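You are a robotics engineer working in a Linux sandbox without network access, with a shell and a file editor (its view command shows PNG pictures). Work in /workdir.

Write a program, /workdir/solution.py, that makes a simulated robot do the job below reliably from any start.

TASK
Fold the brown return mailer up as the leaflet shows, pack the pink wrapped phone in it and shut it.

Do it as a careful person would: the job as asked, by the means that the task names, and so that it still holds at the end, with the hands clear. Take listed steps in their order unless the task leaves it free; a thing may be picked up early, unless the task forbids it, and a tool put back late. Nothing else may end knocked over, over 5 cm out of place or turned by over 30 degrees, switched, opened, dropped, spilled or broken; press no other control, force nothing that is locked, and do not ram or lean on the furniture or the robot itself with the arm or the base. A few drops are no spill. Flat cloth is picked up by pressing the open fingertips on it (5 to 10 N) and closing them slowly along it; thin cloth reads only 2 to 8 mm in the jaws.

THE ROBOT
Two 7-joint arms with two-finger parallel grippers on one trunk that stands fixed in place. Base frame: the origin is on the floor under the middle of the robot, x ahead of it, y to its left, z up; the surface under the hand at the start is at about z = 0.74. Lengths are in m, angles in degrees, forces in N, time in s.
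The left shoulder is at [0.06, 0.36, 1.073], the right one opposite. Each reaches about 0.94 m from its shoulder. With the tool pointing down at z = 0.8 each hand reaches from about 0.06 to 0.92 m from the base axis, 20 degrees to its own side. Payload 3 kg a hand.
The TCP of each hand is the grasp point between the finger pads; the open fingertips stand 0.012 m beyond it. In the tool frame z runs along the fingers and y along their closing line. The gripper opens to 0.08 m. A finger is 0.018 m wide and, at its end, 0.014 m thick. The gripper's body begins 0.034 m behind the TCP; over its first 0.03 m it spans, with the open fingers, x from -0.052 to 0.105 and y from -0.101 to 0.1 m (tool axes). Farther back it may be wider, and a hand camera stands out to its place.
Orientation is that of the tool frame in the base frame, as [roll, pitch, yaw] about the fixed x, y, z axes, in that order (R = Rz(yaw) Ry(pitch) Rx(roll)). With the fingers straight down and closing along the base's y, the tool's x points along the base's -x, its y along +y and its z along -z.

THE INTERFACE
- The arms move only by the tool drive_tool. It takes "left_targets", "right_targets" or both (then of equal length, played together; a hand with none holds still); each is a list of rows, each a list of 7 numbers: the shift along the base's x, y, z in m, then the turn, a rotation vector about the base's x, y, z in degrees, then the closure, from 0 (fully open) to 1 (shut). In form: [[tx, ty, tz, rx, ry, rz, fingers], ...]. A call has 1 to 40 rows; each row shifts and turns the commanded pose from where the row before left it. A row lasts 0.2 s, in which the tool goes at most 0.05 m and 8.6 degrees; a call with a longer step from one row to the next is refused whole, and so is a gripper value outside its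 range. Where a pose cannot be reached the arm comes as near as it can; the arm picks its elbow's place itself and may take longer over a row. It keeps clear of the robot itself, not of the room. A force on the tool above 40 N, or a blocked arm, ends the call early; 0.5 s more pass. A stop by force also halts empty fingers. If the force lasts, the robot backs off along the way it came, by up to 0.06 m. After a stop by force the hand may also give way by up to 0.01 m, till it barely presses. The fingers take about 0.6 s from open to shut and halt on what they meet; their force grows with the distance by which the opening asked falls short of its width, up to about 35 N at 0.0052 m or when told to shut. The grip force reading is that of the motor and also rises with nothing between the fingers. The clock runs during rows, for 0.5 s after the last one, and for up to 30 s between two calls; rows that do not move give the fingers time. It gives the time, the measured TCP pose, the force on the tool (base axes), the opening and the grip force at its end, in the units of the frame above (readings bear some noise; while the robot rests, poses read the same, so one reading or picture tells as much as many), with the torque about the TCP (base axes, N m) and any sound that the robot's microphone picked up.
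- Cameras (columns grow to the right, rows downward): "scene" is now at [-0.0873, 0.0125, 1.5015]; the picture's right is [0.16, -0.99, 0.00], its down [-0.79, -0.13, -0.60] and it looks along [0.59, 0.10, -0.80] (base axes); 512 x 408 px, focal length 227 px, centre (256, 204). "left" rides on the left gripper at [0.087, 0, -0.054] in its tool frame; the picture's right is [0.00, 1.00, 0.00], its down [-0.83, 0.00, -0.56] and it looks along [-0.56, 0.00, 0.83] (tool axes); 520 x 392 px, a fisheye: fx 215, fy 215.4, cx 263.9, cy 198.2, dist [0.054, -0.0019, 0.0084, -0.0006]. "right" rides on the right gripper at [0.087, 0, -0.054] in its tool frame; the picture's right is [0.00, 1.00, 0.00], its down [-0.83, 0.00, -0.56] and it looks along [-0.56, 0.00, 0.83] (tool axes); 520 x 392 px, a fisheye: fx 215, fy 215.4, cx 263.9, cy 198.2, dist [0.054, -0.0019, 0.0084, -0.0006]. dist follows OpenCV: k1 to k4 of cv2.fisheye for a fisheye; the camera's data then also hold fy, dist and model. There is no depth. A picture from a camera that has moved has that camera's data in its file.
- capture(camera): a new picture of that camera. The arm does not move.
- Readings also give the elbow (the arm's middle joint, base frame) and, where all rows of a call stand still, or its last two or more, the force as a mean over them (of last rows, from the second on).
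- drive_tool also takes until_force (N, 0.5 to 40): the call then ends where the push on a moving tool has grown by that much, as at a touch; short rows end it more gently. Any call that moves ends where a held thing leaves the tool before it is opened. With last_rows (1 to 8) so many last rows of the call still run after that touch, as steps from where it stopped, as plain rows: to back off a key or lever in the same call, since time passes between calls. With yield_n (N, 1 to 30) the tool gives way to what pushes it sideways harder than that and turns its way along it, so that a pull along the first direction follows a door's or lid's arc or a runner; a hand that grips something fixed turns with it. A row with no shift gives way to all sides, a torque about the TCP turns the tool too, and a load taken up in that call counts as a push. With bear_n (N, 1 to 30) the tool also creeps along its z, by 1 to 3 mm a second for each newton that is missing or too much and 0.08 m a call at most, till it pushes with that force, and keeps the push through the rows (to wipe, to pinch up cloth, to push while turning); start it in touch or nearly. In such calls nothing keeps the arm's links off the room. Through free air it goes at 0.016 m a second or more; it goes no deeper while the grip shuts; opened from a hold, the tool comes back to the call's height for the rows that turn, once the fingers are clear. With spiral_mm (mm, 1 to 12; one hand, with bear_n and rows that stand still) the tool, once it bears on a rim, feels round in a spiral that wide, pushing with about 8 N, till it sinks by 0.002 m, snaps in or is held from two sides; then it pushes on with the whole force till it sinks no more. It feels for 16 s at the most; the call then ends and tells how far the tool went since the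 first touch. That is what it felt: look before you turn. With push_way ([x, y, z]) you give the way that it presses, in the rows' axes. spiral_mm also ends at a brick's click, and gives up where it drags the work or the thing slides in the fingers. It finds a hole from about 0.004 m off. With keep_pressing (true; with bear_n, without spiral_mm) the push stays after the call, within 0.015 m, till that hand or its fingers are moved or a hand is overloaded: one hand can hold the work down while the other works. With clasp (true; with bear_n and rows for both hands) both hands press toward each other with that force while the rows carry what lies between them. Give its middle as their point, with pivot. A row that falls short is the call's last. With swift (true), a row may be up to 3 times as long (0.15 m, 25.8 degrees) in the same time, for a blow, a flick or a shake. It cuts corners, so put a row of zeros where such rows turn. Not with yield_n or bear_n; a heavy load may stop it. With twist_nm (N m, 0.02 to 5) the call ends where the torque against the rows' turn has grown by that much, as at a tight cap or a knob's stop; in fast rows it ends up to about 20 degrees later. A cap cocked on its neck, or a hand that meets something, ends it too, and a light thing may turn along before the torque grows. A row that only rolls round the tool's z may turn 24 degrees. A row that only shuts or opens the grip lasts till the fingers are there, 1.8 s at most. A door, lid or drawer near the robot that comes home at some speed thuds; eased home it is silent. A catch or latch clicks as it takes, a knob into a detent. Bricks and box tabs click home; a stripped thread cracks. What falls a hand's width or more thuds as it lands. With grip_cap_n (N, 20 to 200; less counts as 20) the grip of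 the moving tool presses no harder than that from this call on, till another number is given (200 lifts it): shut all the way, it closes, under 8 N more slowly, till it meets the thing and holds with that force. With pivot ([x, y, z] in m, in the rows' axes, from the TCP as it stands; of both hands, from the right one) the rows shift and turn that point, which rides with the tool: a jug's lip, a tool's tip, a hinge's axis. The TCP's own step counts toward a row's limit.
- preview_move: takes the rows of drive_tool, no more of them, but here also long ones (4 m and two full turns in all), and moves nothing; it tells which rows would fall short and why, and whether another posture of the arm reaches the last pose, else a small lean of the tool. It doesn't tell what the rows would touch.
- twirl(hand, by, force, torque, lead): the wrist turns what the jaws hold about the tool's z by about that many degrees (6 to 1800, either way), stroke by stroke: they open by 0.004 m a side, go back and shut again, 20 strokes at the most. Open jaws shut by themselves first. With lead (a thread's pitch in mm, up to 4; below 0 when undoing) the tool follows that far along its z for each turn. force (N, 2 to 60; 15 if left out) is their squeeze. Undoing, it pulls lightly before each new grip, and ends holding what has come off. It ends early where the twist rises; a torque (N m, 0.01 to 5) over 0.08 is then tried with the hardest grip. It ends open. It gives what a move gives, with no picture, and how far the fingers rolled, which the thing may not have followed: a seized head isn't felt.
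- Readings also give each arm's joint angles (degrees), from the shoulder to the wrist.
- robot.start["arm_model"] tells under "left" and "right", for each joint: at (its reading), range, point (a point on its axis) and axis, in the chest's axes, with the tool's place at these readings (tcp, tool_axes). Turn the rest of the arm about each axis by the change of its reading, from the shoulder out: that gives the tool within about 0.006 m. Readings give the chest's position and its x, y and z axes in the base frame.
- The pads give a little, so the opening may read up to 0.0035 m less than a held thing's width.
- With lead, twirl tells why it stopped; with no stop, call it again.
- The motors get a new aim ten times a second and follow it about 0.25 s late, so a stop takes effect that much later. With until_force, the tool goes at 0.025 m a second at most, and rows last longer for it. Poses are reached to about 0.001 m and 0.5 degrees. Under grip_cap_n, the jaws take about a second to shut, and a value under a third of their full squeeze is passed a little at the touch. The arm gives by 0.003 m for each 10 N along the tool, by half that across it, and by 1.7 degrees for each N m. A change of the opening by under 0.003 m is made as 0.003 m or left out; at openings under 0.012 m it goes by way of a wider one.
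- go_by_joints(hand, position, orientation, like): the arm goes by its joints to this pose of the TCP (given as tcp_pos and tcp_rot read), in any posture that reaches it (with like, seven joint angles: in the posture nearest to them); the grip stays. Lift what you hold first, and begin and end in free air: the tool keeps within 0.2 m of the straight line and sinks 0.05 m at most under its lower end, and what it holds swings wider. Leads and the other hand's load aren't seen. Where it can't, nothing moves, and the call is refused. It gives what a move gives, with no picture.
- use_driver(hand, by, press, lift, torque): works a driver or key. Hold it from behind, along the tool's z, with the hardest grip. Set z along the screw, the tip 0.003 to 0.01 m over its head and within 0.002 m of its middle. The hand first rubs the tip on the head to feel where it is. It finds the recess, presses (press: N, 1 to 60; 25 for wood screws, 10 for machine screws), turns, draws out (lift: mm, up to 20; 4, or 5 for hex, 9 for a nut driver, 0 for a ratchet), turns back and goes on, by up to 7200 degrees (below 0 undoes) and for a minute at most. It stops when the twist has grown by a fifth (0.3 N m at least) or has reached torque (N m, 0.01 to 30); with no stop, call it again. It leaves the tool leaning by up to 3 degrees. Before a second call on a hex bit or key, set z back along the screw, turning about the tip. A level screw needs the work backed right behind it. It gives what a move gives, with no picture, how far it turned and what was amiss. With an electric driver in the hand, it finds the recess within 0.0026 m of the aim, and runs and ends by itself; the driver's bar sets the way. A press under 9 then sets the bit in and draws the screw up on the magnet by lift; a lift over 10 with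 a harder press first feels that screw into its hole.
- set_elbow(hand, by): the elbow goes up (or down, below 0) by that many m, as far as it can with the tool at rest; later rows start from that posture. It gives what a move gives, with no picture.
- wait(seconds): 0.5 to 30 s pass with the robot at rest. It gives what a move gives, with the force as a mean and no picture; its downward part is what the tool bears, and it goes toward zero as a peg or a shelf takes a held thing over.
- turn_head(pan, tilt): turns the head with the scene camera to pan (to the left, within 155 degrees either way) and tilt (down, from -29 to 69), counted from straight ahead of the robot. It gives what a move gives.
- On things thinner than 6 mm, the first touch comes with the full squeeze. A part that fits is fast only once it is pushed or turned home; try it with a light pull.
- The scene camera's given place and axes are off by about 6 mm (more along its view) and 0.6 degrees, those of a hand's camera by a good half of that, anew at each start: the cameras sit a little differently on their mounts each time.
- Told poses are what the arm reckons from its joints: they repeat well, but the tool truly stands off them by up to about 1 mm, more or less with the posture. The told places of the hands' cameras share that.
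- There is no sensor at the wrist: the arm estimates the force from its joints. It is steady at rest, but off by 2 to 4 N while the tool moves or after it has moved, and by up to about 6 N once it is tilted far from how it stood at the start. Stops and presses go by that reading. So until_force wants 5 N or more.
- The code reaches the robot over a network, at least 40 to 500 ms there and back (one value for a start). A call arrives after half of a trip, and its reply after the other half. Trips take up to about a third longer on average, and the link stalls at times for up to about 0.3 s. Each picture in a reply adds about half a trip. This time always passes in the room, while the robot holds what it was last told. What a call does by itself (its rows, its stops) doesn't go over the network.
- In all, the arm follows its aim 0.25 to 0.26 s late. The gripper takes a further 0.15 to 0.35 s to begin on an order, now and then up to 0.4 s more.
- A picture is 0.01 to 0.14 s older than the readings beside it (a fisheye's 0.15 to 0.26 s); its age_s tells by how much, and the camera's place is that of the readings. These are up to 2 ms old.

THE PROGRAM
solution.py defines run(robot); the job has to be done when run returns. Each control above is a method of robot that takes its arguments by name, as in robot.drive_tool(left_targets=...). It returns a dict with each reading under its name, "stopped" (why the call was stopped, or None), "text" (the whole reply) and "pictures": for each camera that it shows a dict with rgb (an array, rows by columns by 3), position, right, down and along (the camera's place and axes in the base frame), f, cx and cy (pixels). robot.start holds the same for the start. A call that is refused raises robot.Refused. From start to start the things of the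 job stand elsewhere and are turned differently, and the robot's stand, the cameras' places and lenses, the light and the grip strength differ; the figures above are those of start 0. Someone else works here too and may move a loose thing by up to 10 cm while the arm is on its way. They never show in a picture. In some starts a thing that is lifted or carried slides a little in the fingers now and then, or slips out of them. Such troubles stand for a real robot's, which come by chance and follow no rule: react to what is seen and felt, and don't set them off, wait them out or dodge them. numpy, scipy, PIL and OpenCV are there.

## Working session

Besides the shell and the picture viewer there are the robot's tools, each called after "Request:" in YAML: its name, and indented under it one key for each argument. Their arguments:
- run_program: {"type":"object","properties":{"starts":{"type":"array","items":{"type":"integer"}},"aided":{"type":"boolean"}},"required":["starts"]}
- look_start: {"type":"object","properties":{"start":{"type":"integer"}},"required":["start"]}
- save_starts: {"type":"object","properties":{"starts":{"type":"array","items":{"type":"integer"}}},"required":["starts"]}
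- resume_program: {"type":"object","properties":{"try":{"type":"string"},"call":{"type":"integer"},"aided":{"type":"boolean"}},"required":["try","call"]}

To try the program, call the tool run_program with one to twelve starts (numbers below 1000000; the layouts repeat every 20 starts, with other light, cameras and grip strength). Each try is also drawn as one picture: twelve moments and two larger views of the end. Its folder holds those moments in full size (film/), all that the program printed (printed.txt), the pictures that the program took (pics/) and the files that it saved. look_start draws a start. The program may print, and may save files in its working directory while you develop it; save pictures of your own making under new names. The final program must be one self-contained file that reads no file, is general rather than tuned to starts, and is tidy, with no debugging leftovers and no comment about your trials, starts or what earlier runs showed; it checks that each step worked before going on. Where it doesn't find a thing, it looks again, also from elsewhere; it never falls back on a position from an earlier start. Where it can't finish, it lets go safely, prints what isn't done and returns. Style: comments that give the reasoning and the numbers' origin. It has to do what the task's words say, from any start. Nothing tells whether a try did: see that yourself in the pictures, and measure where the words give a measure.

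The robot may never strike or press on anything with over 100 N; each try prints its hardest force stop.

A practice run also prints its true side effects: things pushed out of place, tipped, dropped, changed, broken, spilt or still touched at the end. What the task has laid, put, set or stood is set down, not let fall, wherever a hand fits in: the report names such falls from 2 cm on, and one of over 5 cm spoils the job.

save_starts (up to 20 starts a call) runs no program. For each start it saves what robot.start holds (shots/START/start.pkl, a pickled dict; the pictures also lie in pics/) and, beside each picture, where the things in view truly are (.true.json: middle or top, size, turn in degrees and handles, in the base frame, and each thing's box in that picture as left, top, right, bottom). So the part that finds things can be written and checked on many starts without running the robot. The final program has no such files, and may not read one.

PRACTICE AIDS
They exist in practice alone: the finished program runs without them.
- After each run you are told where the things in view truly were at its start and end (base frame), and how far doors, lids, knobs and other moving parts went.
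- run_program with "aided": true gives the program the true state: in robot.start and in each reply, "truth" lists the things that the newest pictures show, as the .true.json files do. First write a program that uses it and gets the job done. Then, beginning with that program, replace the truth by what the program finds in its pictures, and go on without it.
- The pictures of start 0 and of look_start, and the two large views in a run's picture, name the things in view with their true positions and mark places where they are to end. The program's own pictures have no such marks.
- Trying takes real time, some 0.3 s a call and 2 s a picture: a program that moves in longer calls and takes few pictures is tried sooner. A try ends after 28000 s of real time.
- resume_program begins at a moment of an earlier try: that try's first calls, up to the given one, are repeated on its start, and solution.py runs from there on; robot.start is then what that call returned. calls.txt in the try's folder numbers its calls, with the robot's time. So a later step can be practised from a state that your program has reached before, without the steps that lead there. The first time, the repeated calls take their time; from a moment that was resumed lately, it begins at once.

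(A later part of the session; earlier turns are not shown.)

Request:
run_program:
  starts: [200,201,202,203,204,205,206,207,208,209]

```text
start 200: the program ran to its end; ended at 824 s after 477 calls; force stops 0; side effects: none; picture: runs/129_start200/film.png
truly, at the start (base frame, m): brown return mailer middle [0.511, 0.178, 0.741], turned 48.0 degrees; pink wrapped phone middle [0.455, -0.095, 0.751], turned -7.0 degrees; brown return mailer inside top [0.508, 0.181, 0.743], turned 48.0 degrees; brown return mailer right back ear middle [0.533, 0.31, 0.741], turned to 0.0 degrees (shut 90.0, open 0.0); brown return mailer right lid wing middle [0.467, 0.35, 0.741], turned to 0.0 degrees (shut 90.0, open 0.0); brown return mailer right wall top middle [0.607, 0.283, 0.741], turned to 0.0 degrees (shut 90.0, open 0.0); brown return mailer right inner wall middle [0.623, 0.302, 0.741], turned to 0.0 degrees (shut 90.0, open 0.0); brown return mailer right outer wall middle [0.589, 0.264, 0.741], turned to -0.0 degrees (shut 90.0, open 0.0); brown return mailer back wall middle [0.456, 0.228, 0.741], turned to -0.0 degrees (shut 90.0, open 0.0); brown return mailer lid middle [0.403, 0.277, 0.741], turned to -0.0 degrees (shut 90.0, open 0.0); brown return mailer left inner wall middle [0.399, 0.055, 0.741], turned to 0.0 degrees (shut 90.0, open 0.0); brown return mailer left wall top middle [0.415, 0.074, 0.741], turned to 0.0 degrees (shut 90.0, open 0.0); brown return mailer left front ear middle [0.489, 0.047, 0.741], turned to -0.0 degrees (shut 90.0, open 0.0); brown return mailer right front ear middle [0.64, 0.212, 0.741], turned to -0.0 degrees (shut 90.0, open 0.0); brown return mailer tuck flap middle [0.352, 0.324, 0.741],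 turned to -0.0 degrees (shut 90.0, open 0.0); brown return mailer left outer wall middle [0.433, 0.093, 0.741], turned to -0.0 degrees (shut 90.0, open 0.0)
truly, at the end (base frame, m): brown return mailer right wall top middle [0.415, 0.002, 0.787], turned to 90.2 degrees (shut 90.0, open 0.0); brown return mailer left wall top middle [0.416, 0.182, 0.786], turned to 93.8 degrees (shut 90.0, open 0.0); brown return mailer right outer wall middle [0.415, -0.002, 0.764], turned to 89.4 degrees (shut 90.0, open 0.0); brown return mailer right lid wing middle [0.414, 0.011, 0.769], turned to 94.7 degrees (shut 90.0, open 0.0); brown return mailer left outer wall middle [0.416, 0.186, 0.764], turned to 89.4 degrees (shut 90.0, open 0.0); brown return mailer left lid wing middle [0.415, 0.173, 0.769], turned to 94.9 degrees (shut 90.0, open 0.0); brown return mailer right inner wall middle [0.415, 0.006, 0.765], turned to 88.8 degrees (shut 90.0, open 0.0); brown return mailer left inner wall middle [0.416, 0.178, 0.764], turned to 85.3 degrees (shut 90.0, open 0.0); brown return mailer lid middle [0.416, 0.092, 0.785], turned to 90.6 degrees (shut 90.0, open 0.0); brown return mailer back wall middle [0.466, 0.092, 0.764], turned to 91.5 degrees (shut 90.0, open 0.0); brown return mailer front wall middle [0.364, 0.092, 0.764], turned to 89.0 degrees (shut 90.0, open 0.0); white keypad middle [0.424, -0.268, 0.756], turned -90.0 degrees; red front shell middle [0.564, -0.268, 0.751], turned -90.0 degrees; small display middle [0.424, -0.353, 0.755], turned -90.0 degrees; large parts board middle [0.506, -0.354, 0.746], turned -90.0 degrees; green keypad board middle [0.564, -0.353, 0.754], turned -90.0 degrees
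truly, parts that move: brown return mailer right back ear turns from 90 (shut) to 0 (open) degrees: 0 at the start, -25.9 to 164.4 on the way, 89.4 at the end; brown return mailer right lid wing turns from 90 (shut) to 0 (open) degrees: 0 at the start, -0.2 to 160.6 on the way, 94.7 at the end; brown return mailer right wall top turns from 90 (shut) to 0 (open) degrees: 0 at the start, 0 to 98.8 on the way, 90.2 at the end; brown return mailer right inner wall turns from 90 (shut) to 0 (open) degrees: 0 at the start, 0 to 98.4 on the way, 88.8 at the end; brown return mailer right outer wall turns from 90 (shut) to 0 (open) degrees: -0 at the start, -0 to 90.6 on the way, 89.4 at the end; brown return mailer back wall turns from 90 (shut) to 0 (open) degrees: -0 at the start, -0 to 146.9 on the way, 91.5 at the end; brown return mailer lid turns from 90 (shut) to 0 (open) degrees: -0 at the start, -61.7 to 90.6 on the way, 90.6 at the end; brown return mailer left inner wall turns from 90 (shut) to 0 (open) degrees: 0 at the start, 0 to 109.2 on the way, 85.3 at the end
The mailer is folded, with the phone in it, and shut.

start 201: the program ran to its end; ended at 830 s after 501 calls; force stops 0; side effects: none; picture: runs/129_start201/film.png
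truly, at the start (base frame, m): brown return mailer middle [0.461, 0.094, 0.741], turned 118.0 degrees; pink wrapped phone middle [0.529, -0.228, 0.751], turned 158.0 degrees; brown return mailer inside top [0.458, 0.092, 0.743], turned 118.0 degrees; brown return mailer right front ear middle [0.472, 0.227, 0.741], turned to -0.0 degrees (shut 90.0, open 0.0); brown return mailer front wall middle [0.526, 0.129, 0.741], turned to 0.0 degrees (shut 90.0, open 0.0); brown return mailer right outer wall middle [0.406, 0.196, 0.741], turned to -0.0 degrees (shut 90.0, open 0.0); brown return mailer right wall top middle [0.393, 0.219, 0.741], turned to 0.0 degrees (shut 90.0, open 0.0); brown return mailer right inner wall middle [0.381, 0.241, 0.741], turned to 0.0 degrees (shut 90.0, open 0.0); brown return mailer left inner wall middle [0.541, -0.053, 0.741], turned to 0.0 degrees (shut 90.0, open 0.0); brown return mailer left wall top middle [0.529, -0.031, 0.741], turned to -0.0 degrees (shut 90.0, open 0.0); brown return mailer right back ear middle [0.344, 0.158, 0.741], turned to 0.0 degrees (shut 90.0, open 0.0); brown return mailer left outer wall middle [0.516, -0.008, 0.741], turned to -0.0 degrees (shut 90.0, open 0.0); brown return mailer left front ear middle [0.578, 0.03, 0.741], turned to -0.0 degrees (shut 90.0, open 0.0); red front shell middle [0.564, -0.368, 0.751], turned -90.0 degrees; brown return mailer left back ear middle [0.45, -0.039, 0.741], turned to 0.0 degrees (shut 90.0, open 0.0); brown return mailer back wall middle [0.396, 0.059, 0.741], turned to -0.0 degrees (shut 90.0, open 0.0)
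truly, at the end (base frame, m): brown return mailer right wall top middle [0.411, -0.002, 0.787], turned to 88.6 degrees (shut 90.0, open 0.0); brown return mailer left wall top middle [0.417, 0.178, 0.787], turned to 89.5 degrees (shut 90.0, open 0.0); brown return mailer right outer wall middle [0.411, -0.006, 0.764], turned to 89.4 degrees (shut 90.0, open 0.0); brown return mailer left outer wall middle [0.417, 0.181, 0.764], turned to 89.4 degrees (shut 90.0, open 0.0); brown return mailer right inner wall middle [0.411, 0.002, 0.765], turned to 90.5 degrees (shut 90.0, open 0.0); brown return mailer left lid wing middle [0.416, 0.169, 0.768], turned to 94.6 degrees (shut 90.0, open 0.0); brown return mailer left inner wall middle [0.417, 0.174, 0.765], turned to 89.6 degrees (shut 90.0, open 0.0); brown return mailer lid middle [0.414, 0.088, 0.784], turned to 91.2 degrees (shut 90.0, open 0.0); brown return mailer back wall middle [0.465, 0.086, 0.764], turned to 91.5 degrees (shut 90.0, open 0.0); brown return mailer front wall middle [0.362, 0.09, 0.764], turned to 89.0 degrees (shut 90.0, open 0.0); white keypad middle [0.424, -0.368, 0.756], turned -90.0 degrees; red front shell middle [0.564, -0.368, 0.751], turned -90.0 degrees; leaflet middle [0.807, 0.046, 0.873], turned -95.0 degrees; small display middle [0.424, -0.453, 0.755], turned -90.0 degrees
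truly, parts that move: brown return mailer right front ear turns from 90 (shut) to 0 (open) degrees: -0 at the start, -27 to 167.6 on the way, 89.4 at the end; brown return mailer front wall turns from 90 (shut) to 0 (open) degrees: 0 at the start, 0 to 145.7 on the way, 89 at the end; brown return mailer right outer wall turns from 90 (shut) to 0 (open) degrees: -0 at the start, -0 to 90.6 on the way, 89.4 at the end; brown return mailer right wall top turns from 90 (shut) to 0 (open) degrees: 0 at the start, 0 to 98.9 on the way, 88.6 at the end; brown return mailer right inner wall turns from 90 (shut) to 0 (open) degrees: 0 at the start, 0 to 99.1 on the way, 90.5 at the end; brown return mailer left inner wall turns from 90 (shut) to 0 (open) degrees: 0 at the start, 0 to 102 on the way, 89.6 at the end; brown return mailer left wall top turns from 90 (shut) to 0 (open) degrees: -0 at the start, -0.2 to 99.4 on the way, 89.5 at the end; brown return mailer right back ear turns from 90 (shut) to 0 (open) degrees: 0 at the start, -23.5 to 162.5 on the way, 89.4 at the end
The mailer is folded, with the phone in it, and shut.

start 202: the program ran to its end; ended at 873 s after 495 calls; force stops 0; side effects: none; picture: runs/129_start202/film.png
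truly, at the start (base frame, m): brown return mailer middle [0.411, 0.102, 0.741], turned -28.0 degrees; pink wrapped phone middle [0.456, -0.1, 0.751], turned 1.0 degrees; brown return mailer inside top [0.413, 0.105, 0.743], turned -28.0 degrees; leaflet middle [0.726, 0.158, 0.873], turned -99.0 degrees; brown return mailer tuck flap middle [0.512, 0.291, 0.741], turned to -0.0 degrees (shut 90.0, open 0.0); brown return mailer right lid wing middle [0.567, 0.186, 0.741], turned to 0.0 degrees (shut 90.0, open 0.0); brown return mailer lid middle [0.48, 0.231, 0.741], turned to -0.0 degrees (shut 90.0, open 0.0); red front shell middle [0.464, -0.318, 0.751], turned -90.0 degrees; brown return mailer back wall middle [0.446, 0.167, 0.741], turned to -0.0 degrees (shut 90.0, open 0.0); brown return mailer right back ear middle [0.544, 0.113, 0.741], turned to 0.0 degrees (shut 90.0, open 0.0); brown return mailer right front ear middle [0.476, -0.015, 0.741], turned to -0.0 degrees (shut 90.0, open 0.0); brown return mailer left lid wing middle [0.394, 0.278, 0.741], turned to 0.0 degrees (shut 90.0, open 0.0); brown return mailer right inner wall middle [0.558, 0.023, 0.741], turned to 0.0 degrees (shut 90.0, open 0.0); brown return mailer right wall top middle [0.536, 0.035, 0.741], turned to 0.0 degrees (shut 90.0, open 0.0); brown return mailer right outer wall middle [0.513, 0.047, 0.741], turned to -0.0 degrees (shut 90.0, open 0.0); brown return mailer left back ear middle [0.347, 0.218, 0.741], turned to 0.0 degrees (shut 90.0, open 0.0)
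truly, at the end (base frame, m): brown return mailer inside top [0.35, 0.072, 0.743], turned -90.0 degrees; brown return mailer right wall top middle [0.346, -0.018, 0.787], turned to 87.9 degrees (shut 90.0, open 0.0); brown return mailer left wall top middle [0.347, 0.162, 0.786], turned to 91.2 degrees (shut 90.0, open 0.0); brown return mailer right outer wall middle [0.346, -0.022, 0.764], turned to 89.4 degrees (shut 90.0, open 0.0); brown return mailer right lid wing middle [0.346, -0.009, 0.768], turned to 94.6 degrees (shut 90.0, open 0.0); brown return mailer right inner wall middle [0.346, -0.015, 0.765], turned to 91.1 degrees (shut 90.0, open 0.0); brown return mailer left outer wall middle [0.347, 0.165, 0.764], turned to 89.4 degrees (shut 90.0, open 0.0); brown return mailer left lid wing middle [0.346, 0.152, 0.768], turned to 95.9 degrees (shut 90.0, open 0.0); brown return mailer left inner wall middle [0.347, 0.158, 0.765], turned to 87.9 degrees (shut 90.0, open 0.0); brown return mailer lid middle [0.347, 0.072, 0.784], turned to 91.1 degrees (shut 90.0, open 0.0); brown return mailer back wall middle [0.397, 0.072, 0.764], turned to 91.5 degrees (shut 90.0, open 0.0); brown return mailer front wall middle [0.294, 0.072, 0.764], turned to 89.0 degrees (shut 90.0, open 0.0); white keypad middle [0.324, -0.318, 0.756], turned -90.0 degrees; red front shell middle [0.464, -0.318, 0.751], turned -90.0 degrees; leaflet middle [0.726, 0.158, 0.873], turned -99.0 degrees; green keypad board middle [0.464, -0.403, 0.754], turned -90.0 degrees
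truly, parts that move: brown return mailer tuck flap turns from 90 (shut) to 0 (open) degrees: -0 at the start, -0.2 to 119.6 on the way, 88.3 at the end; brown return mailer right lid wing turns from 90 (shut) to 0 (open) degrees: 0 at the start, 0 to 161.1 on the way, 94.6 at the end; brown return mailer lid turns from 90 (shut) to 0 (open) degrees: -0 at the start, -63.3 to 91.1 on the way, 91.1 at the end; brown return mailer back wall turns from 90 (shut) to 0 (open) degrees: -0 at the start, -0 to 147.7 on the way, 91.5 at the end; brown return mailer right back ear turns from 90 (shut) to 0 (open) degrees: 0 at the start, -27.8 to 159.2 on the way, 89.4 at the end; brown return mailer right front ear turns from 90 (shut) to 0 (open) degrees: -0 at the start, -27.7 to 172 on the way, 89.4 at the end; brown return mailer left lid wing turns from 90 (shut) to 0 (open) degrees: 0 at the start, -0.4 to 160.5 on the way, 95.9 at the end; brown return mailer right inner wall turns from 90 (shut) to 0 (open) degrees: 0 at the start, 0 to 111.2 on the way, 91.1 at the end
The mailer is folded, with the phone in it, and shut.

start 203: the program ran to its end; ended at 831 s after 512 calls; force stops 0; side effects: none; picture: runs/129_start203/film.png
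truly, at the start (base frame, m): brown return mailer middle [0.469, 0.141, 0.741], turned -39.0 degrees; pink wrapped phone middle [0.502, -0.094, 0.751], turned 8.0 degrees; brown return mailer inside top [0.472, 0.144, 0.743], turned -39.0 degrees; brown return mailer left lid wing middle [0.488, 0.317, 0.741], turned to 0.0 degrees (shut 90.0, open 0.0); brown return mailer left back ear middle [0.429, 0.268, 0.741], turned to 0.0 degrees (shut 90.0, open 0.0); brown return mailer left outer wall middle [0.38, 0.214, 0.741], turned to -0.0 degrees (shut 90.0, open 0.0); brown return mailer left wall top middle [0.36, 0.23, 0.741], turned to 0.0 degrees (shut 90.0, open 0.0); brown return mailer lid middle [0.562, 0.254, 0.741], turned to -0.0 degrees (shut 90.0, open 0.0); brown return mailer back wall middle [0.516, 0.198, 0.741], turned to -0.0 degrees (shut 90.0, open 0.0); brown return mailer left inner wall middle [0.34, 0.246, 0.741], turned to 0.0 degrees (shut 90.0, open 0.0); brown return mailer tuck flap middle [0.606, 0.307, 0.741], turned to -0.0 degrees (shut 90.0, open 0.0); brown return mailer left front ear middle [0.337, 0.155, 0.741], turned to -0.0 degrees (shut 90.0, open 0.0); brown return mailer right lid wing middle [0.639, 0.193, 0.741], turned to 0.0 degrees (shut 90.0, open 0.0); brown return mailer front wall middle [0.423, 0.083, 0.741], turned to 0.0 degrees (shut 90.0, open 0.0); brown return mailer right back ear middle [0.602, 0.126, 0.741], turned to 0.0 degrees (shut 90.0, open 0.0); white keypad middle [0.424, -0.218, 0.756], turned -90.0 degrees
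truly, at the end (base frame, m): brown return mailer right wall top middle [0.415, 0.033, 0.786], turned to 91.1 degrees (shut 90.0, open 0.0); brown return mailer left wall top middle [0.418, 0.213, 0.786], turned to 91.4 degrees (shut 90.0, open 0.0); brown return mailer right lid wing middle [0.415, 0.042, 0.769], turned to 94.5 degrees (shut 90.0, open 0.0); brown return mailer right outer wall middle [0.415, 0.029, 0.764], turned to 89.4 degrees (shut 90.0, open 0.0); brown return mailer left outer wall middle [0.418, 0.216, 0.764], turned to 89.4 degrees (shut 90.0, open 0.0); brown return mailer left lid wing middle [0.417, 0.203, 0.769], turned to 95.4 degrees (shut 90.0, open 0.0); brown return mailer right inner wall middle [0.415, 0.037, 0.765], turned to 88.0 degrees (shut 90.0, open 0.0); brown return mailer left inner wall middle [0.418, 0.209, 0.765], turned to 87.7 degrees (shut 90.0, open 0.0); brown return mailer lid middle [0.417, 0.123, 0.785], turned to 90.4 degrees (shut 90.0, open 0.0); brown return mailer back wall middle [0.467, 0.122, 0.764], turned to 91.5 degrees (shut 90.0, open 0.0); brown return mailer front wall middle [0.365, 0.124, 0.764], turned to 89.0 degrees (shut 90.0, open 0.0); white keypad middle [0.424, -0.218, 0.756], turned -90.0 degrees; red front shell middle [0.564, -0.218, 0.751], turned -90.0 degrees; small display middle [0.424, -0.303, 0.755], turned -90.0 degrees; large parts board middle [0.506, -0.304, 0.746], turned -90.0 degrees; green keypad board middle [0.564, -0.303, 0.754], turned -90.0 degrees
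truly, parts that move: brown return mailer left lid wing turns from 90 (shut) to 0 (open) degrees: 0 at the start, -0.7 to 160.5 on the way, 95.4 at the end; brown return mailer left back ear turns from 90 (shut) to 0 (open) degrees: 0 at the start, -25.5 to 161 on the way, 89.4 at the end; brown return mailer left outer wall turns from 90 (shut) to 0 (open) degrees: -0 at the start, -0.8 to 90.5 on the way, 89.4 at the end; brown return mailer left wall top turns from 90 (shut) to 0 (open) degrees: 0 at the start, -0.2 to 99.4 on the way, 91.4 at the end; brown return mailer lid turns from 90 (shut) to 0 (open) degrees: -0 at the start, -60.4 to 90.4 on the way, 90.4 at the end; brown return mailer back wall turns from 90 (shut) to 0 (open) degrees: -0 at the start, -0 to 146.7 on the way, 91.5 at the end; brown return mailer left inner wall turns from 90 (shut) to 0 (open) degrees: 0 at the start, 0 to 101.5 on the way, 87.7 at the end; brown return mailer tuck flap turns from 90 (shut) to 0 (open) degrees: -0 at the start, -0.9 to 118.4 on the way, 89 at the end
Trying again to slide the blank to a free spot: the phone is not in the jaws
The mailer is folded, with the phone in it, and shut.

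start 204: the program ran to its end; ended at 826 s after 472 calls; force stops 0; side effects: none; picture: runs/129_start204/film.png
truly, at the start (base frame, m): brown return mailer middle [0.565, 0.133, 0.741], turned 35.0 degrees; pink wrapped phone middle [0.482, -0.133, 0.751], turned 158.0 degrees; brown return mailer inside top [0.563, 0.136, 0.743], turned 35.0 degrees; brown return mailer right lid wing middle [0.559, 0.311, 0.741], turned to 0.0 degrees (shut 90.0, open 0.0); brown return mailer right back ear middle [0.614, 0.257, 0.741], turned to 0.0 degrees (shut 90.0, open 0.0); red front shell middle [0.564, -0.268, 0.751], turned -90.0 degrees; brown return mailer lid middle [0.481, 0.253, 0.741], turned to -0.0 degrees (shut 90.0, open 0.0); brown return mailer tuck flap middle [0.441, 0.309, 0.741], turned to -0.0 degrees (shut 90.0, open 0.0); brown return mailer back wall middle [0.522, 0.194, 0.741], turned to -0.0 degrees (shut 90.0, open 0.0); brown return mailer right outer wall middle [0.66, 0.2, 0.741], turned to -0.0 degrees (shut 90.0, open 0.0); brown return mailer right wall top middle [0.681, 0.215, 0.741], turned to 0.0 degrees (shut 90.0, open 0.0); brown return mailer right inner wall middle [0.701, 0.229, 0.741], turned to 0.0 degrees (shut 90.0, open 0.0); green keypad board middle [0.564, -0.353, 0.754], turned -90.0 degrees; brown return mailer left front ear middle [0.515, 0.009, 0.741], turned to -0.0 degrees (shut 90.0, open 0.0); white keypad middle [0.424, -0.268, 0.756], turned -90.0 degrees; brown return mailer left lid wing middle [0.4, 0.198, 0.741], turned to 0.0 degrees (shut 90.0, open 0.0)
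truly, at the end (base frame, m): brown return mailer right wall top middle [0.411, 0.002, 0.786], turned to 92.5 degrees (shut 90.0, open 0.0); brown return mailer left wall top middle [0.419, 0.183, 0.786], turned to 93.1 degrees (shut 90.0, open 0.0); brown return mailer right outer wall middle [0.411, -0.001, 0.764], turned to 89.4 degrees (shut 90.0, open 0.0); brown return mailer left outer wall middle [0.419, 0.186, 0.764], turned to 89.4 degrees (shut 90.0, open 0.0); brown return mailer right lid wing middle [0.411, 0.012, 0.769], turned to 95.3 degrees (shut 90.0, open 0.0); brown return mailer left lid wing middle [0.418, 0.173, 0.769], turned to 95.2 degrees (shut 90.0, open 0.0); brown return mailer right inner wall middle [0.411, 0.006, 0.764], turned to 86.6 degrees (shut 90.0, open 0.0); brown return mailer left inner wall middle [0.419, 0.179, 0.764], turned to 86.0 degrees (shut 90.0, open 0.0); brown return mailer lid middle [0.415, 0.092, 0.784], turned to 90.8 degrees (shut 90.0, open 0.0); brown return mailer back wall middle [0.466, 0.09, 0.764], turned to 91.5 degrees (shut 90.0, open 0.0); brown return mailer front wall middle [0.363, 0.095, 0.764], turned to 89.0 degrees (shut 90.0, open 0.0); white keypad middle [0.424, -0.268, 0.756], turned -90.0 degrees; red front shell middle [0.564, -0.268, 0.751], turned -90.0 degrees; small display middle [0.424, -0.353, 0.755], turned -90.0 degrees; large parts board middle [0.507, -0.353, 0.746], turned -90.0 degrees; green keypad board middle [0.564, -0.353, 0.754], turned -90.0 degrees
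truly, parts that move: brown return mailer right lid wing turns from 90 (shut) to 0 (open) degrees: 0 at the start, -0.1 to 160.3 on the way, 95.3 at the end; brown return mailer right back ear turns from 90 (shut) to 0 (open) degrees: 0 at the start, -27.8 to 160.5 on the way, 89.4 at the end; brown return mailer lid turns from 90 (shut) to 0 (open) degrees: -0 at the start, -61.3 to 90.8 on the way, 90.8 at the end; brown return mailer tuck flap turns from 90 (shut) to 0 (open) degrees: -0 at the start, -0.5 to 119.9 on the way, 88.6 at the end; brown return mailer back wall turns from 90 (shut) to 0 (open) degrees: -0 at the start, -0 to 147.7 on the way, 91.5 at the end; brown return mailer right outer wall turns from 90 (shut) to 0 (open) degrees: -0 at the start, -0 to 90.6 on the way, 89.4 at the end; brown return mailer right wall top turns from 90 (shut) to 0 (open) degrees: 0 at the start, 0 to 99 on the way, 92.5 at the end; brown return mailer right inner wall turns from 90 (shut) to 0 (open) degrees: 0 at the start, 0 to 111.6 on the way, 86.6 at the end
The mailer is folded, with the phone in it, and shut.

start 205: the program ran to its end; ended at 932 s after 503 calls; force stops 0; side effects: none; picture: runs/129_start205/film.png
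truly, at the start (base frame, m): brown return mailer middle [0.392, 0.106, 0.741], turned -113.0 degrees; pink wrapped phone middle [0.368, -0.133, 0.751], turned 164.0 degrees; brown return mailer inside top [0.395, 0.105, 0.743], turned -113.0 degrees; brown return mailer left inner wall middle [0.456, 0.26, 0.741], turned to 0.0 degrees (shut 90.0, open 0.0); brown return mailer left wall top middle [0.447, 0.237, 0.741], turned to 0.0 degrees (shut 90.0, open 0.0); brown return mailer left outer wall middle [0.437, 0.213, 0.741], turned to -0.0 degrees (shut 90.0, open 0.0); brown return mailer left back ear middle [0.502, 0.181, 0.741], turned to 0.0 degrees (shut 90.0, open 0.0); brown return mailer left front ear middle [0.368, 0.237, 0.741], turned to -0.0 degrees (shut 90.0, open 0.0); brown return mailer left lid wing middle [0.566, 0.139, 0.741], turned to 0.0 degrees (shut 90.0, open 0.0); leaflet middle [0.772, 0.071, 0.873], turned -77.0 degrees; tape dispenser middle [0.86, -0.28, 0.776], turned -98.0 degrees; magnifying glass middle [0.81, 0.41, 0.749], turned -173.0 degrees; red front shell middle [0.514, -0.368, 0.751], turned -90.0 degrees; brown return mailer back wall middle [0.46, 0.077, 0.741], turned to -0.0 degrees (shut 90.0, open 0.0); brown return mailer tuck flap middle [0.59, 0.023, 0.741], turned to -0.0 degrees (shut 90.0, open 0.0); brown return mailer right lid wing middle [0.491, -0.041, 0.741], turned to 0.0 degrees (shut 90.0, open 0.0)
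truly, at the end (base frame, m): brown return mailer right wall top middle [0.411, 0.0, 0.787], turned to 89.6 degrees (shut 90.0, open 0.0); brown return mailer left wall top middle [0.413, 0.18, 0.787], turned to 90.1 degrees (shut 90.0, open 0.0); brown return mailer right outer wall middle [0.411, -0.003, 0.764], turned to 89.4 degrees (shut 90.0, open 0.0); brown return mailer left outer wall middle [0.413, 0.184, 0.764], turned to 89.4 degrees (shut 90.0, open 0.0); brown return mailer right lid wing middle [0.411, 0.01, 0.768], turned to 95.6 degrees (shut 90.0, open 0.0); brown return mailer left lid wing middle [0.413, 0.171, 0.768], turned to 95.2 degrees (shut 90.0, open 0.0); brown return mailer right inner wall middle [0.411, 0.004, 0.765], turned to 89.4 degrees (shut 90.0, open 0.0); brown return mailer left inner wall middle [0.413, 0.176, 0.765], turned to 89.0 degrees (shut 90.0, open 0.0); brown return mailer lid middle [0.413, 0.09, 0.784], turned to 91.0 degrees (shut 90.0, open 0.0); brown return mailer back wall middle [0.463, 0.089, 0.764], turned to 91.6 degrees (shut 90.0, open 0.0); brown return mailer front wall middle [0.36, 0.091, 0.764], turned to 88.9 degrees (shut 90.0, open 0.0); white keypad middle [0.374, -0.368, 0.756], turned -90.0 degrees; red front shell middle [0.514, -0.368, 0.751], turned -90.0 degrees; leaflet middle [0.772, 0.071, 0.873], turned -77.0 degrees; small display middle [0.374, -0.453, 0.755], turned -90.0 degrees; green keypad board middle [0.514, -0.453, 0.754], turned -90.0 degrees
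truly, parts that move: brown return mailer left inner wall turns from 90 (shut) to 0 (open) degrees: 0 at the start, 0 to 109.1 on the way, 89 at the end; brown return mailer left wall top turns from 90 (shut) to 0 (open) degrees: 0 at the start, -0.2 to 99.2 on the way, 90.1 at the end; brown return mailer left outer wall turns from 90 (shut) to 0 (open) degrees: -0 at the start, -0.7 to 90.6 on the way, 89.4 at the end; brown return mailer left back ear turns from 90 (shut) to 0 (open) degrees: 0 at the start, -27.8 to 164 on the way, 89.4 at the end; brown return mailer left front ear turns from 90 (shut) to 0 (open) degrees: -0 at the start, -26.8 to 167.4 on the way, 89.4 at the end; brown return mailer left lid wing turns from 90 (shut) to 0 (open) degrees: 0 at the start, -0.2 to 159.1 on the way, 95.2 at the end; brown return mailer back wall turns from 90 (shut) to 0 (open) degrees: -0 at the start, -0 to 148 on the way, 91.6 at the end; brown return mailer tuck flap turns from 90 (shut) to 0 (open) degrees: -0 at the start, -0.1 to 121 on the way, 88.4 at the end
The mailer is folded, with the phone in it, and shut.

start 206: the program ran to its end; ended at 915 s after 540 calls; force stops 0; side effects: none; picture: runs/129_start206/film.png
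truly, at the start (base frame, m): brown return mailer middle [0.395, 0.112, 0.741], turned -115.0 degrees; pink wrapped phone middle [0.407, -0.13, 0.751], turned 29.0 degrees; brown return mailer inside top [0.399, 0.11, 0.743], turned -115.0 degrees; brown return mailer left inner wall middle [0.465, 0.263, 0.741], turned to 0.0 degrees (shut 90.0, open 0.0); brown return mailer left back ear middle [0.508, 0.183, 0.741], turned to 0.0 degrees (shut 90.0, open 0.0); brown return mailer left wall top middle [0.454, 0.24, 0.741], turned to 0.0 degrees (shut 90.0, open 0.0); brown return mailer left outer wall middle [0.444, 0.217, 0.741], turned to -0.0 degrees (shut 90.0, open 0.0); leaflet middle [0.776, 0.212, 0.873], turned -90.0 degrees; brown return mailer left lid wing middle [0.571, 0.138, 0.741], turned to 0.0 degrees (shut 90.0, open 0.0); brown return mailer right lid wing middle [0.489, -0.039, 0.741], turned to 0.0 degrees (shut 90.0, open 0.0); brown return mailer tuck flap middle [0.591, 0.021, 0.741], turned to -0.0 degrees (shut 90.0, open 0.0); brown return mailer left front ear middle [0.376, 0.244, 0.741], turned to -0.0 degrees (shut 90.0, open 0.0); brown return mailer lid middle [0.528, 0.05, 0.741], turned to -0.0 degrees (shut 90.0, open 0.0); brown return mailer back wall middle [0.463, 0.081, 0.741], turned to -0.0 degrees (shut 90.0, open 0.0); red front shell middle [0.464, -0.268, 0.751], turned -90.0 degrees; brown return mailer right back ear middle [0.414, -0.02, 0.741], turned to 0.0 degrees (shut 90.0, open 0.0)
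truly, at the end (base frame, m): brown return mailer right wall top middle [0.415, 0.003, 0.786], turned to 91.5 degrees (shut 90.0, open 0.0); brown return mailer left wall top middle [0.42, 0.184, 0.786], turned to 92.9 degrees (shut 90.0, open 0.0); brown return mailer right lid wing middle [0.414, 0.013, 0.769], turned to 94.6 degrees (shut 90.0, open 0.0); brown return mailer right outer wall middle [0.415, 0.0, 0.764], turned to 89.4 degrees (shut 90.0, open 0.0); brown return mailer left outer wall middle [0.42, 0.187, 0.764], turned to 89.4 degrees (shut 90.0, open 0.0); brown return mailer left lid wing middle [0.419, 0.174, 0.769], turned to 96.0 degrees (shut 90.0, open 0.0); brown return mailer right inner wall middle [0.415, 0.007, 0.765], turned to 87.6 degrees (shut 90.0, open 0.0); brown return mailer left inner wall middle [0.419, 0.18, 0.764], turned to 86.2 degrees (shut 90.0, open 0.0); brown return mailer lid middle [0.418, 0.094, 0.785], turned to 90.3 degrees (shut 90.0, open 0.0); brown return mailer back wall middle [0.468, 0.092, 0.764], turned to 91.6 degrees (shut 90.0, open 0.0); brown return mailer front wall middle [0.365, 0.095, 0.764], turned to 88.9 degrees (shut 90.0, open 0.0); red front shell middle [0.464, -0.268, 0.751], turned -90.0 degrees; white keypad middle [0.324, -0.268, 0.756], turned -90.0 degrees; green keypad board middle [0.464, -0.353, 0.754], turned -90.0 degrees; large parts board middle [0.406, -0.354, 0.746], turned -90.0 degrees; small display middle [0.324, -0.353, 0.755], turned -90.0 degrees
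truly, parts that move: brown return mailer left inner wall turns from 90 (shut) to 0 (open) degrees: 0 at the start, 0 to 108.1 on the way, 86.2 at the end; brown return mailer left back ear turns from 90 (shut) to 0 (open) degrees: 0 at the start, -21.4 to 162 on the way, 89.4 at the end; brown return mailer left wall top turns from 90 (shut) to 0 (open) degrees: 0 at the start, -0.2 to 99.3 on the way, 92.9 at the end; brown return mailer left outer wall turns from 90 (shut) to 0 (open) degrees: -0 at the start, -0.8 to 90.6 on the way, 89.4 at the end; brown return mailer left lid wing turns from 90 (shut) to 0 (open) degrees: 0 at the start, -0.5 to 160.8 on the way, 96 at the end; brown return mailer right lid wing turns from 90 (shut) to 0 (open) degrees: 0 at the start, -0.2 to 160 on the way, 94.6 at the end; brown return mailer tuck flap turns from 90 (shut) to 0 (open) degrees: -0 at the start, -0.5 to 117.8 on the way, 89.2 at the end; brown return mailer left front ear turns from 90 (shut) to 0 (open) degrees: -0 at the start, -27.9 to 169.8 on the way, 89.4 at the end
Trying again to slide the blank to a free spot: the phone has slipped out of the jaws
Trying again to pack the phone: stopped in row 6 (right hand): the held thing left the tool; the commanded pose is now the measured one
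The mailer is folded, with the phone in it, and shut.

start 207: the program ran to its end; ended at 842 s after 477 calls; force stops 0; side effects: none; picture: runs/129_start207/film.png
truly, at the start (base frame, m): brown return mailer middle [0.462, 0.134, 0.741], turned -22.0 degrees; pink wrapped phone middle [0.508, -0.071, 0.751], turned 84.0 degrees; brown return mailer inside top [0.463, 0.137, 0.743], turned -22.0 degrees; brown return mailer tuck flap middle [0.541, 0.333, 0.741], turned to -0.0 degrees (shut 90.0, open 0.0); brown return mailer lid middle [0.516, 0.27, 0.741], turned to -0.0 degrees (shut 90.0, open 0.0); brown return mailer right lid wing middle [0.607, 0.235, 0.741], turned to 0.0 degrees (shut 90.0, open 0.0); brown return mailer left lid wing middle [0.426, 0.307, 0.741], turned to 0.0 degrees (shut 90.0, open 0.0); brown return mailer back wall middle [0.489, 0.203, 0.741], turned to -0.0 degrees (shut 90.0, open 0.0); leaflet middle [0.765, 0.195, 0.873], turned -97.0 degrees; brown return mailer right back ear middle [0.592, 0.16, 0.741], turned to 0.0 degrees (shut 90.0, open 0.0); brown return mailer left back ear middle [0.385, 0.243, 0.741], turned to 0.0 degrees (shut 90.0, open 0.0); brown return mailer right front ear middle [0.539, 0.025, 0.741], turned to -0.0 degrees (shut 90.0, open 0.0); red front shell middle [0.514, -0.268, 0.751], turned -90.0 degrees; brown return mailer front wall middle [0.434, 0.065, 0.741], turned to 0.0 degrees (shut 90.0, open 0.0); brown return mailer right wall top middle [0.593, 0.081, 0.741], turned to 0.0 degrees (shut 90.0, open 0.0); brown return mailer right inner wall middle [0.617, 0.072, 0.741], turned to 0.0 degrees (shut 90.0, open 0.0)
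truly, at the end (base frame, m): brown return mailer right wall top middle [0.401, -0.001, 0.787], turned to 87.9 degrees (shut 90.0, open 0.0); brown return mailer left wall top middle [0.398, 0.179, 0.787], turned to 90.5 degrees (shut 90.0, open 0.0); brown return mailer right outer wall middle [0.401, -0.005, 0.764], turned to 89.4 degrees (shut 90.0, open 0.0); brown return mailer right lid wing middle [0.4, 0.009, 0.768], turned to 96.5 degrees (shut 90.0, open 0.0); brown return mailer right inner wall middle [0.4, 0.002, 0.765], turned to 91.1 degrees (shut 90.0, open 0.0); brown return mailer left outer wall middle [0.398, 0.182, 0.764], turned to 89.4 degrees (shut 90.0, open 0.0); brown return mailer left lid wing middle [0.398, 0.169, 0.768], turned to 95.2 degrees (shut 90.0, open 0.0); brown return mailer left inner wall middle [0.398, 0.175, 0.765], turned to 88.6 degrees (shut 90.0, open 0.0); brown return mailer lid middle [0.4, 0.089, 0.784], turned to 91.1 degrees (shut 90.0, open 0.0); brown return mailer back wall middle [0.45, 0.089, 0.764], turned to 91.5 degrees (shut 90.0, open 0.0); brown return mailer front wall middle [0.347, 0.088, 0.764], turned to 89.0 degrees (shut 90.0, open 0.0); white keypad middle [0.374, -0.268, 0.756], turned -90.0 degrees; red front shell middle [0.514, -0.268, 0.751], turned -90.0 degrees; small display middle [0.374, -0.353, 0.755], turned -90.0 degrees; large parts board middle [0.456, -0.354, 0.746], turned -90.0 degrees; green keypad board middle [0.514, -0.353, 0.754], turned -90.0 degrees
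truly, parts that move: brown return mailer tuck flap turns from 90 (shut) to 0 (open) degrees: -0 at the start, -0.6 to 118.7 on the way, 88.3 at the end; brown return mailer lid turns from 90 (shut) to 0 (open) degrees: -0 at the start, -64 to 91.1 on the way, 91.1 at the end; brown return mailer right lid wing turns from 90 (shut) to 0 (open) degrees: 0 at the start, -0.2 to 160 on the way, 96.5 at the end; brown return mailer left lid wing turns from 90 (shut) to 0 (open) degrees: 0 at the start, -0.3 to 159.7 on the way, 95.2 at the end; brown return mailer back wall turns from 90 (shut) to 0 (open) degrees: -0 at the start, -0 to 147.5 on the way, 91.5 at the end; brown return mailer right back ear turns from 90 (shut) to 0 (open) degrees: 0 at the start, -27.7 to 163.7 on the way, 89.4 at the end; brown return mailer left back ear turns from 90 (shut) to 0 (open) degrees: 0 at the start, -27.7 to 162.3 on the way, 89.4 at the end; brown return mailer right front ear turns from 90 (shut) to 0 (open) degrees: -0 at the start, -25.4 to 168.2 on the way, 89.4 at the end
The mailer is folded, with the phone in it, and shut.

start 208: the program ran to its end; ended at 920 s after 530 calls; force stops 0; side effects: none; picture: runs/129_start208/film.png
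truly, at the start (base frame, m): brown return mailer middle [0.449, 0.175, 0.741], turned -54.0 degrees; pink wrapped phone middle [0.614, -0.053, 0.751], turned 10.0 degrees; brown return mailer inside top [0.453, 0.178, 0.743], turned -54.0 degrees; brown return mailer left lid wing middle [0.513, 0.341, 0.741], turned to 0.0 degrees (shut 90.0, open 0.0); brown return mailer left back ear middle [0.443, 0.308, 0.741], turned to 0.0 degrees (shut 90.0, open 0.0); brown return mailer lid middle [0.568, 0.261, 0.741], turned to -0.0 degrees (shut 90.0, open 0.0); brown return mailer tuck flap middle [0.624, 0.301, 0.741], turned to -0.0 degrees (shut 90.0, open 0.0); red front shell middle [0.564, -0.268, 0.751], turned -90.0 degrees; brown return mailer left wall top middle [0.367, 0.29, 0.741], turned to 0.0 degrees (shut 90.0, open 0.0); brown return mailer left inner wall middle [0.352, 0.311, 0.741], turned to 0.0 degrees (shut 90.0, open 0.0); brown return mailer left outer wall middle [0.382, 0.269, 0.741], turned to -0.0 degrees (shut 90.0, open 0.0); brown return mailer back wall middle [0.51, 0.219, 0.741], turned to -0.0 degrees (shut 90.0, open 0.0); brown return mailer right inner wall middle [0.547, 0.04, 0.741], turned to 0.0 degrees (shut 90.0, open 0.0); white keypad middle [0.424, -0.268, 0.756], turned -90.0 degrees; green keypad board middle [0.564, -0.353, 0.754], turned -90.0 degrees; brown return mailer right wall top middle [0.532, 0.06, 0.741], turned to 0.0 degrees (shut 90.0, open 0.0)
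truly, at the end (base frame, m): brown return mailer right wall top middle [0.416, -0.001, 0.786], turned to 91.8 degrees (shut 90.0, open 0.0); brown return mailer left wall top middle [0.418, 0.18, 0.786], turned to 94.4 degrees (shut 90.0, open 0.0); brown return mailer right lid wing middle [0.415, 0.009, 0.77], turned to 95.1 degrees (shut 90.0, open 0.0); brown return mailer right outer wall middle [0.416, -0.004, 0.764], turned to 89.4 degrees (shut 90.0, open 0.0); brown return mailer left lid wing middle [0.417, 0.17, 0.77], turned to 95.7 degrees (shut 90.0, open 0.0); brown return mailer left outer wall middle [0.418, 0.183, 0.764], turned to 89.4 degrees (shut 90.0, open 0.0); brown return mailer right inner wall middle [0.416, 0.003, 0.765], turned to 87.3 degrees (shut 90.0, open 0.0); brown return mailer left inner wall middle [0.418, 0.176, 0.764], turned to 84.7 degrees (shut 90.0, open 0.0); brown return mailer lid middle [0.417, 0.089, 0.785], turned to 89.8 degrees (shut 90.0, open 0.0); brown return mailer back wall middle [0.468, 0.089, 0.764], turned to 91.6 degrees (shut 90.0, open 0.0); brown return mailer front wall middle [0.365, 0.09, 0.764], turned to 88.9 degrees (shut 90.0, open 0.0); white keypad middle [0.424, -0.268, 0.756], turned -90.0 degrees; red front shell middle [0.564, -0.268, 0.751], turned -90.0 degrees; small display middle [0.424, -0.353, 0.755], turned -90.0 degrees; large parts board middle [0.507, -0.353, 0.746], turned -90.0 degrees; green keypad board middle [0.564, -0.353, 0.754], turned -90.0 degrees
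truly, parts that move: brown return mailer left lid wing turns from 90 (shut) to 0 (open) degrees: 0 at the start, -0.4 to 168.5 on the way, 95.7 at the end; brown return mailer left back ear turns from 90 (shut) to 0 (open) degrees: 0 at the start, -27.8 to 159.5 on the way, 89.4 at the end; brown return mailer lid turns from 90 (shut) to 0 (open) degrees: -0 at the start, -63.6 to 89.8 on the way, 89.8 at the end; brown return mailer tuck flap turns from 90 (shut) to 0 (open) degrees: -0 at the start, -0 to 119.3 on the way, 89.6 at the end; brown return mailer left wall top turns from 90 (shut) to 0 (open) degrees: 0 at the start, -0.2 to 99 on the way, 94.4 at the end; brown return mailer left inner wall turns from 90 (shut) to 0 (open) degrees: 0 at the start, 0 to 108.2 on the way, 84.7 at the end; brown return mailer left outer wall turns from 90 (shut) to 0 (open) degrees: -0 at the start, -0.8 to 90.6 on the way, 89.4 at the end; brown return mailer back wall turns from 90 (shut) to 0 (open) degrees: -0 at the start, -0 to 148 on the way, 91.6 at the end
Trying again to pack the phone: stopped in row 6 (right hand): the held thing left the tool; the commanded pose is now the measured one
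The mailer is folded, with the phone in it, and shut.

start 209: the program ran to its end; ended at 1000 s after 564 calls; force stops 0; side effects: none; picture: runs/129_start209/film.png
truly, at the start (base frame, m): brown return mailer middle [0.415, 0.142, 0.741], turned 180.0 degrees; pink wrapped phone middle [0.456, -0.147, 0.751], turned -18.0 degrees; brown return mailer inside top [0.415, 0.138, 0.743], turned 180.0 degrees; brown return mailer left lid wing middle [0.512, -0.006, 0.741], turned to 0.0 degrees (shut 90.0, open 0.0); brown return mailer tuck flap middle [0.414, -0.073, 0.741], turned to -0.0 degrees (shut 90.0, open 0.0); brown return mailer front wall middle [0.415, 0.216, 0.741], turned to 0.0 degrees (shut 90.0, open 0.0); brown return mailer lid middle [0.414, -0.004, 0.741], turned to -0.0 degrees (shut 90.0, open 0.0); brown return mailer left front ear middle [0.527, 0.215, 0.741], turned to -0.0 degrees (shut 90.0, open 0.0); brown return mailer left back ear middle [0.526, 0.07, 0.741], turned to 0.0 degrees (shut 90.0, open 0.0); brown return mailer right front ear middle [0.303, 0.215, 0.741], turned to -0.0 degrees (shut 90.0, open 0.0); red front shell middle [0.514, -0.318, 0.751], turned -90.0 degrees; brown return mailer back wall middle [0.414, 0.068, 0.741], turned to -0.0 degrees (shut 90.0, open 0.0); brown return mailer left outer wall middle [0.531, 0.142, 0.741], turned to -0.0 degrees (shut 90.0, open 0.0); brown return mailer right outer wall middle [0.299, 0.143, 0.741], turned to -0.0 degrees (shut 90.0, open 0.0); brown return mailer left wall top middle [0.556, 0.142, 0.741], turned to 0.0 degrees (shut 90.0, open 0.0); brown return mailer right lid wing middle [0.317, -0.005, 0.741], turned to 0.0 degrees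 (shut 90.0, open 0.0)
truly, at the end (base frame, m): brown return mailer left wall top middle [0.42, 0.185, 0.787], turned to 89.2 degrees (shut 90.0, open 0.0); brown return mailer right wall top middle [0.416, 0.005, 0.787], turned to 88.2 degrees (shut 90.0, open 0.0); brown return mailer left outer wall middle [0.42, 0.189, 0.764], turned to 89.4 degrees (shut 90.0, open 0.0); brown return mailer right outer wall middle [0.416, 0.001, 0.764], turned to 89.4 degrees (shut 90.0, open 0.0); brown return mailer left lid wing middle [0.419, 0.176, 0.768], turned to 95.5 degrees (shut 90.0, open 0.0); brown return mailer right lid wing middle [0.416, 0.014, 0.768], turned to 95.0 degrees (shut 90.0, open 0.0); brown return mailer left inner wall middle [0.42, 0.181, 0.765], turned to 89.8 degrees (shut 90.0, open 0.0); brown return mailer right inner wall middle [0.416, 0.009, 0.765], turned to 90.9 degrees (shut 90.0, open 0.0); brown return mailer lid middle [0.418, 0.095, 0.784], turned to 91.2 degrees (shut 90.0, open 0.0); brown return mailer back wall middle [0.469, 0.094, 0.764], turned to 91.5 degrees (shut 90.0, open 0.0); brown return mailer front wall middle [0.366, 0.096, 0.764], turned to 89.1 degrees (shut 90.0, open 0.0); white keypad middle [0.374, -0.318, 0.756], turned -90.0 degrees; red front shell middle [0.514, -0.318, 0.751], turned -90.0 degrees; small display middle [0.374, -0.403, 0.755], turned -90.0 degrees; green keypad board middle [0.514, -0.403, 0.754], turned -90.0 degrees; large parts board middle [0.456, -0.404, 0.746], turned -90.0 degrees
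truly, parts that move: brown return mailer left lid wing turns from 90 (shut) to 0 (open) degrees: 0 at the start, -0.5 to 155.7 on the way, 95.5 at the end; brown return mailer tuck flap turns from 90 (shut) to 0 (open) degrees: -0 at the start, -0.6 to 119 on the way, 88.2 at the end; brown return mailer front wall turns from 90 (shut) to 0 (open) degrees: 0 at the start, 0 to 145.7 on the way, 89.1 at the end; brown return mailer lid turns from 90 (shut) to 0 (open) degrees: -0 at the start, -63.8 to 91.2 on the way, 91.2 at the end; brown return mailer left front ear turns from 90 (shut) to 0 (open) degrees: -0 at the start, -27.1 to 165.7 on the way, 89.4 at the end; brown return mailer left back ear turns from 90 (shut) to 0 (open) degrees: 0 at the start, -27.8 to 165.5 on the way, 89.4 at the end; brown return mailer right front ear turns from 90 (shut) to 0 (open) degrees: -0 at the start, -27.1 to 170 on the way, 89.4 at the end; brown return mailer back wall turns from 90 (shut) to 0 (open) degrees: -0 at the start, -0 to 147.5 on the way, 91.5 at the end
The mailer is folded, with the phone in it, and shut.
```

```bash
cd /workdir; diff tmp/src_113/40_poses.py src/40_poses.py; diff tmp/src_113/50_table.py src/50_table.py; ls runs/129_start206 runs/129_start206/film | head -40; head -5 runs/129_start206/calls.txt; echo "CHEAT=False; STOP=10" > dev/c1.py; ./mk.sh dev/job.py dev/c1.py
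```

```text
164a165,169
> def righting_side(side, x, height, lean=0, width=OPEN):
>     """Jaws astride the side flap, the outer finger's pad at x."""
>     return at_edge(vec(side * x, 0, height), side * X, -Y, width, lean)
> 
> 
218,220c223,228
< def on_phone(phone, camera, width=OPEN, height=10):
<     """Jaws across the phone; 10 mm off its middle, away from the hand that will steady the box."""
<     return touching(phone.middle + 10 * camera + Z * height, upright(camera), width)
---
> def on_phone(phone, camera, width=OPEN):
>     """Jaws across the phone; 10 mm off its middle, away from the hand that will steady the box.
> 
>     With the fingertips under 10 mm up, the hand's body would rest on the lid at the back wall.
>     """
>     return touching(phone.middle + 10 * camera + 10 * Z, upright(camera), width)
runs/129_start206:
calls.txt
film
film.png
pics
printed.txt
solution.py

runs/129_start206/film:
00_0s.png
01_59s.png
02_100s.png
03_182s.png
04_328s.png
05_405s.png
06_499s.png
07_577s.png
08_686s.png
09_809s.png
10_857s.png
11_915s.png
1 1.8 s drive_tool
2 5.2 s drive_tool
3 6.6 s turn_head
4 6.8 s capture
5 7.0 s capture
built 2190
```

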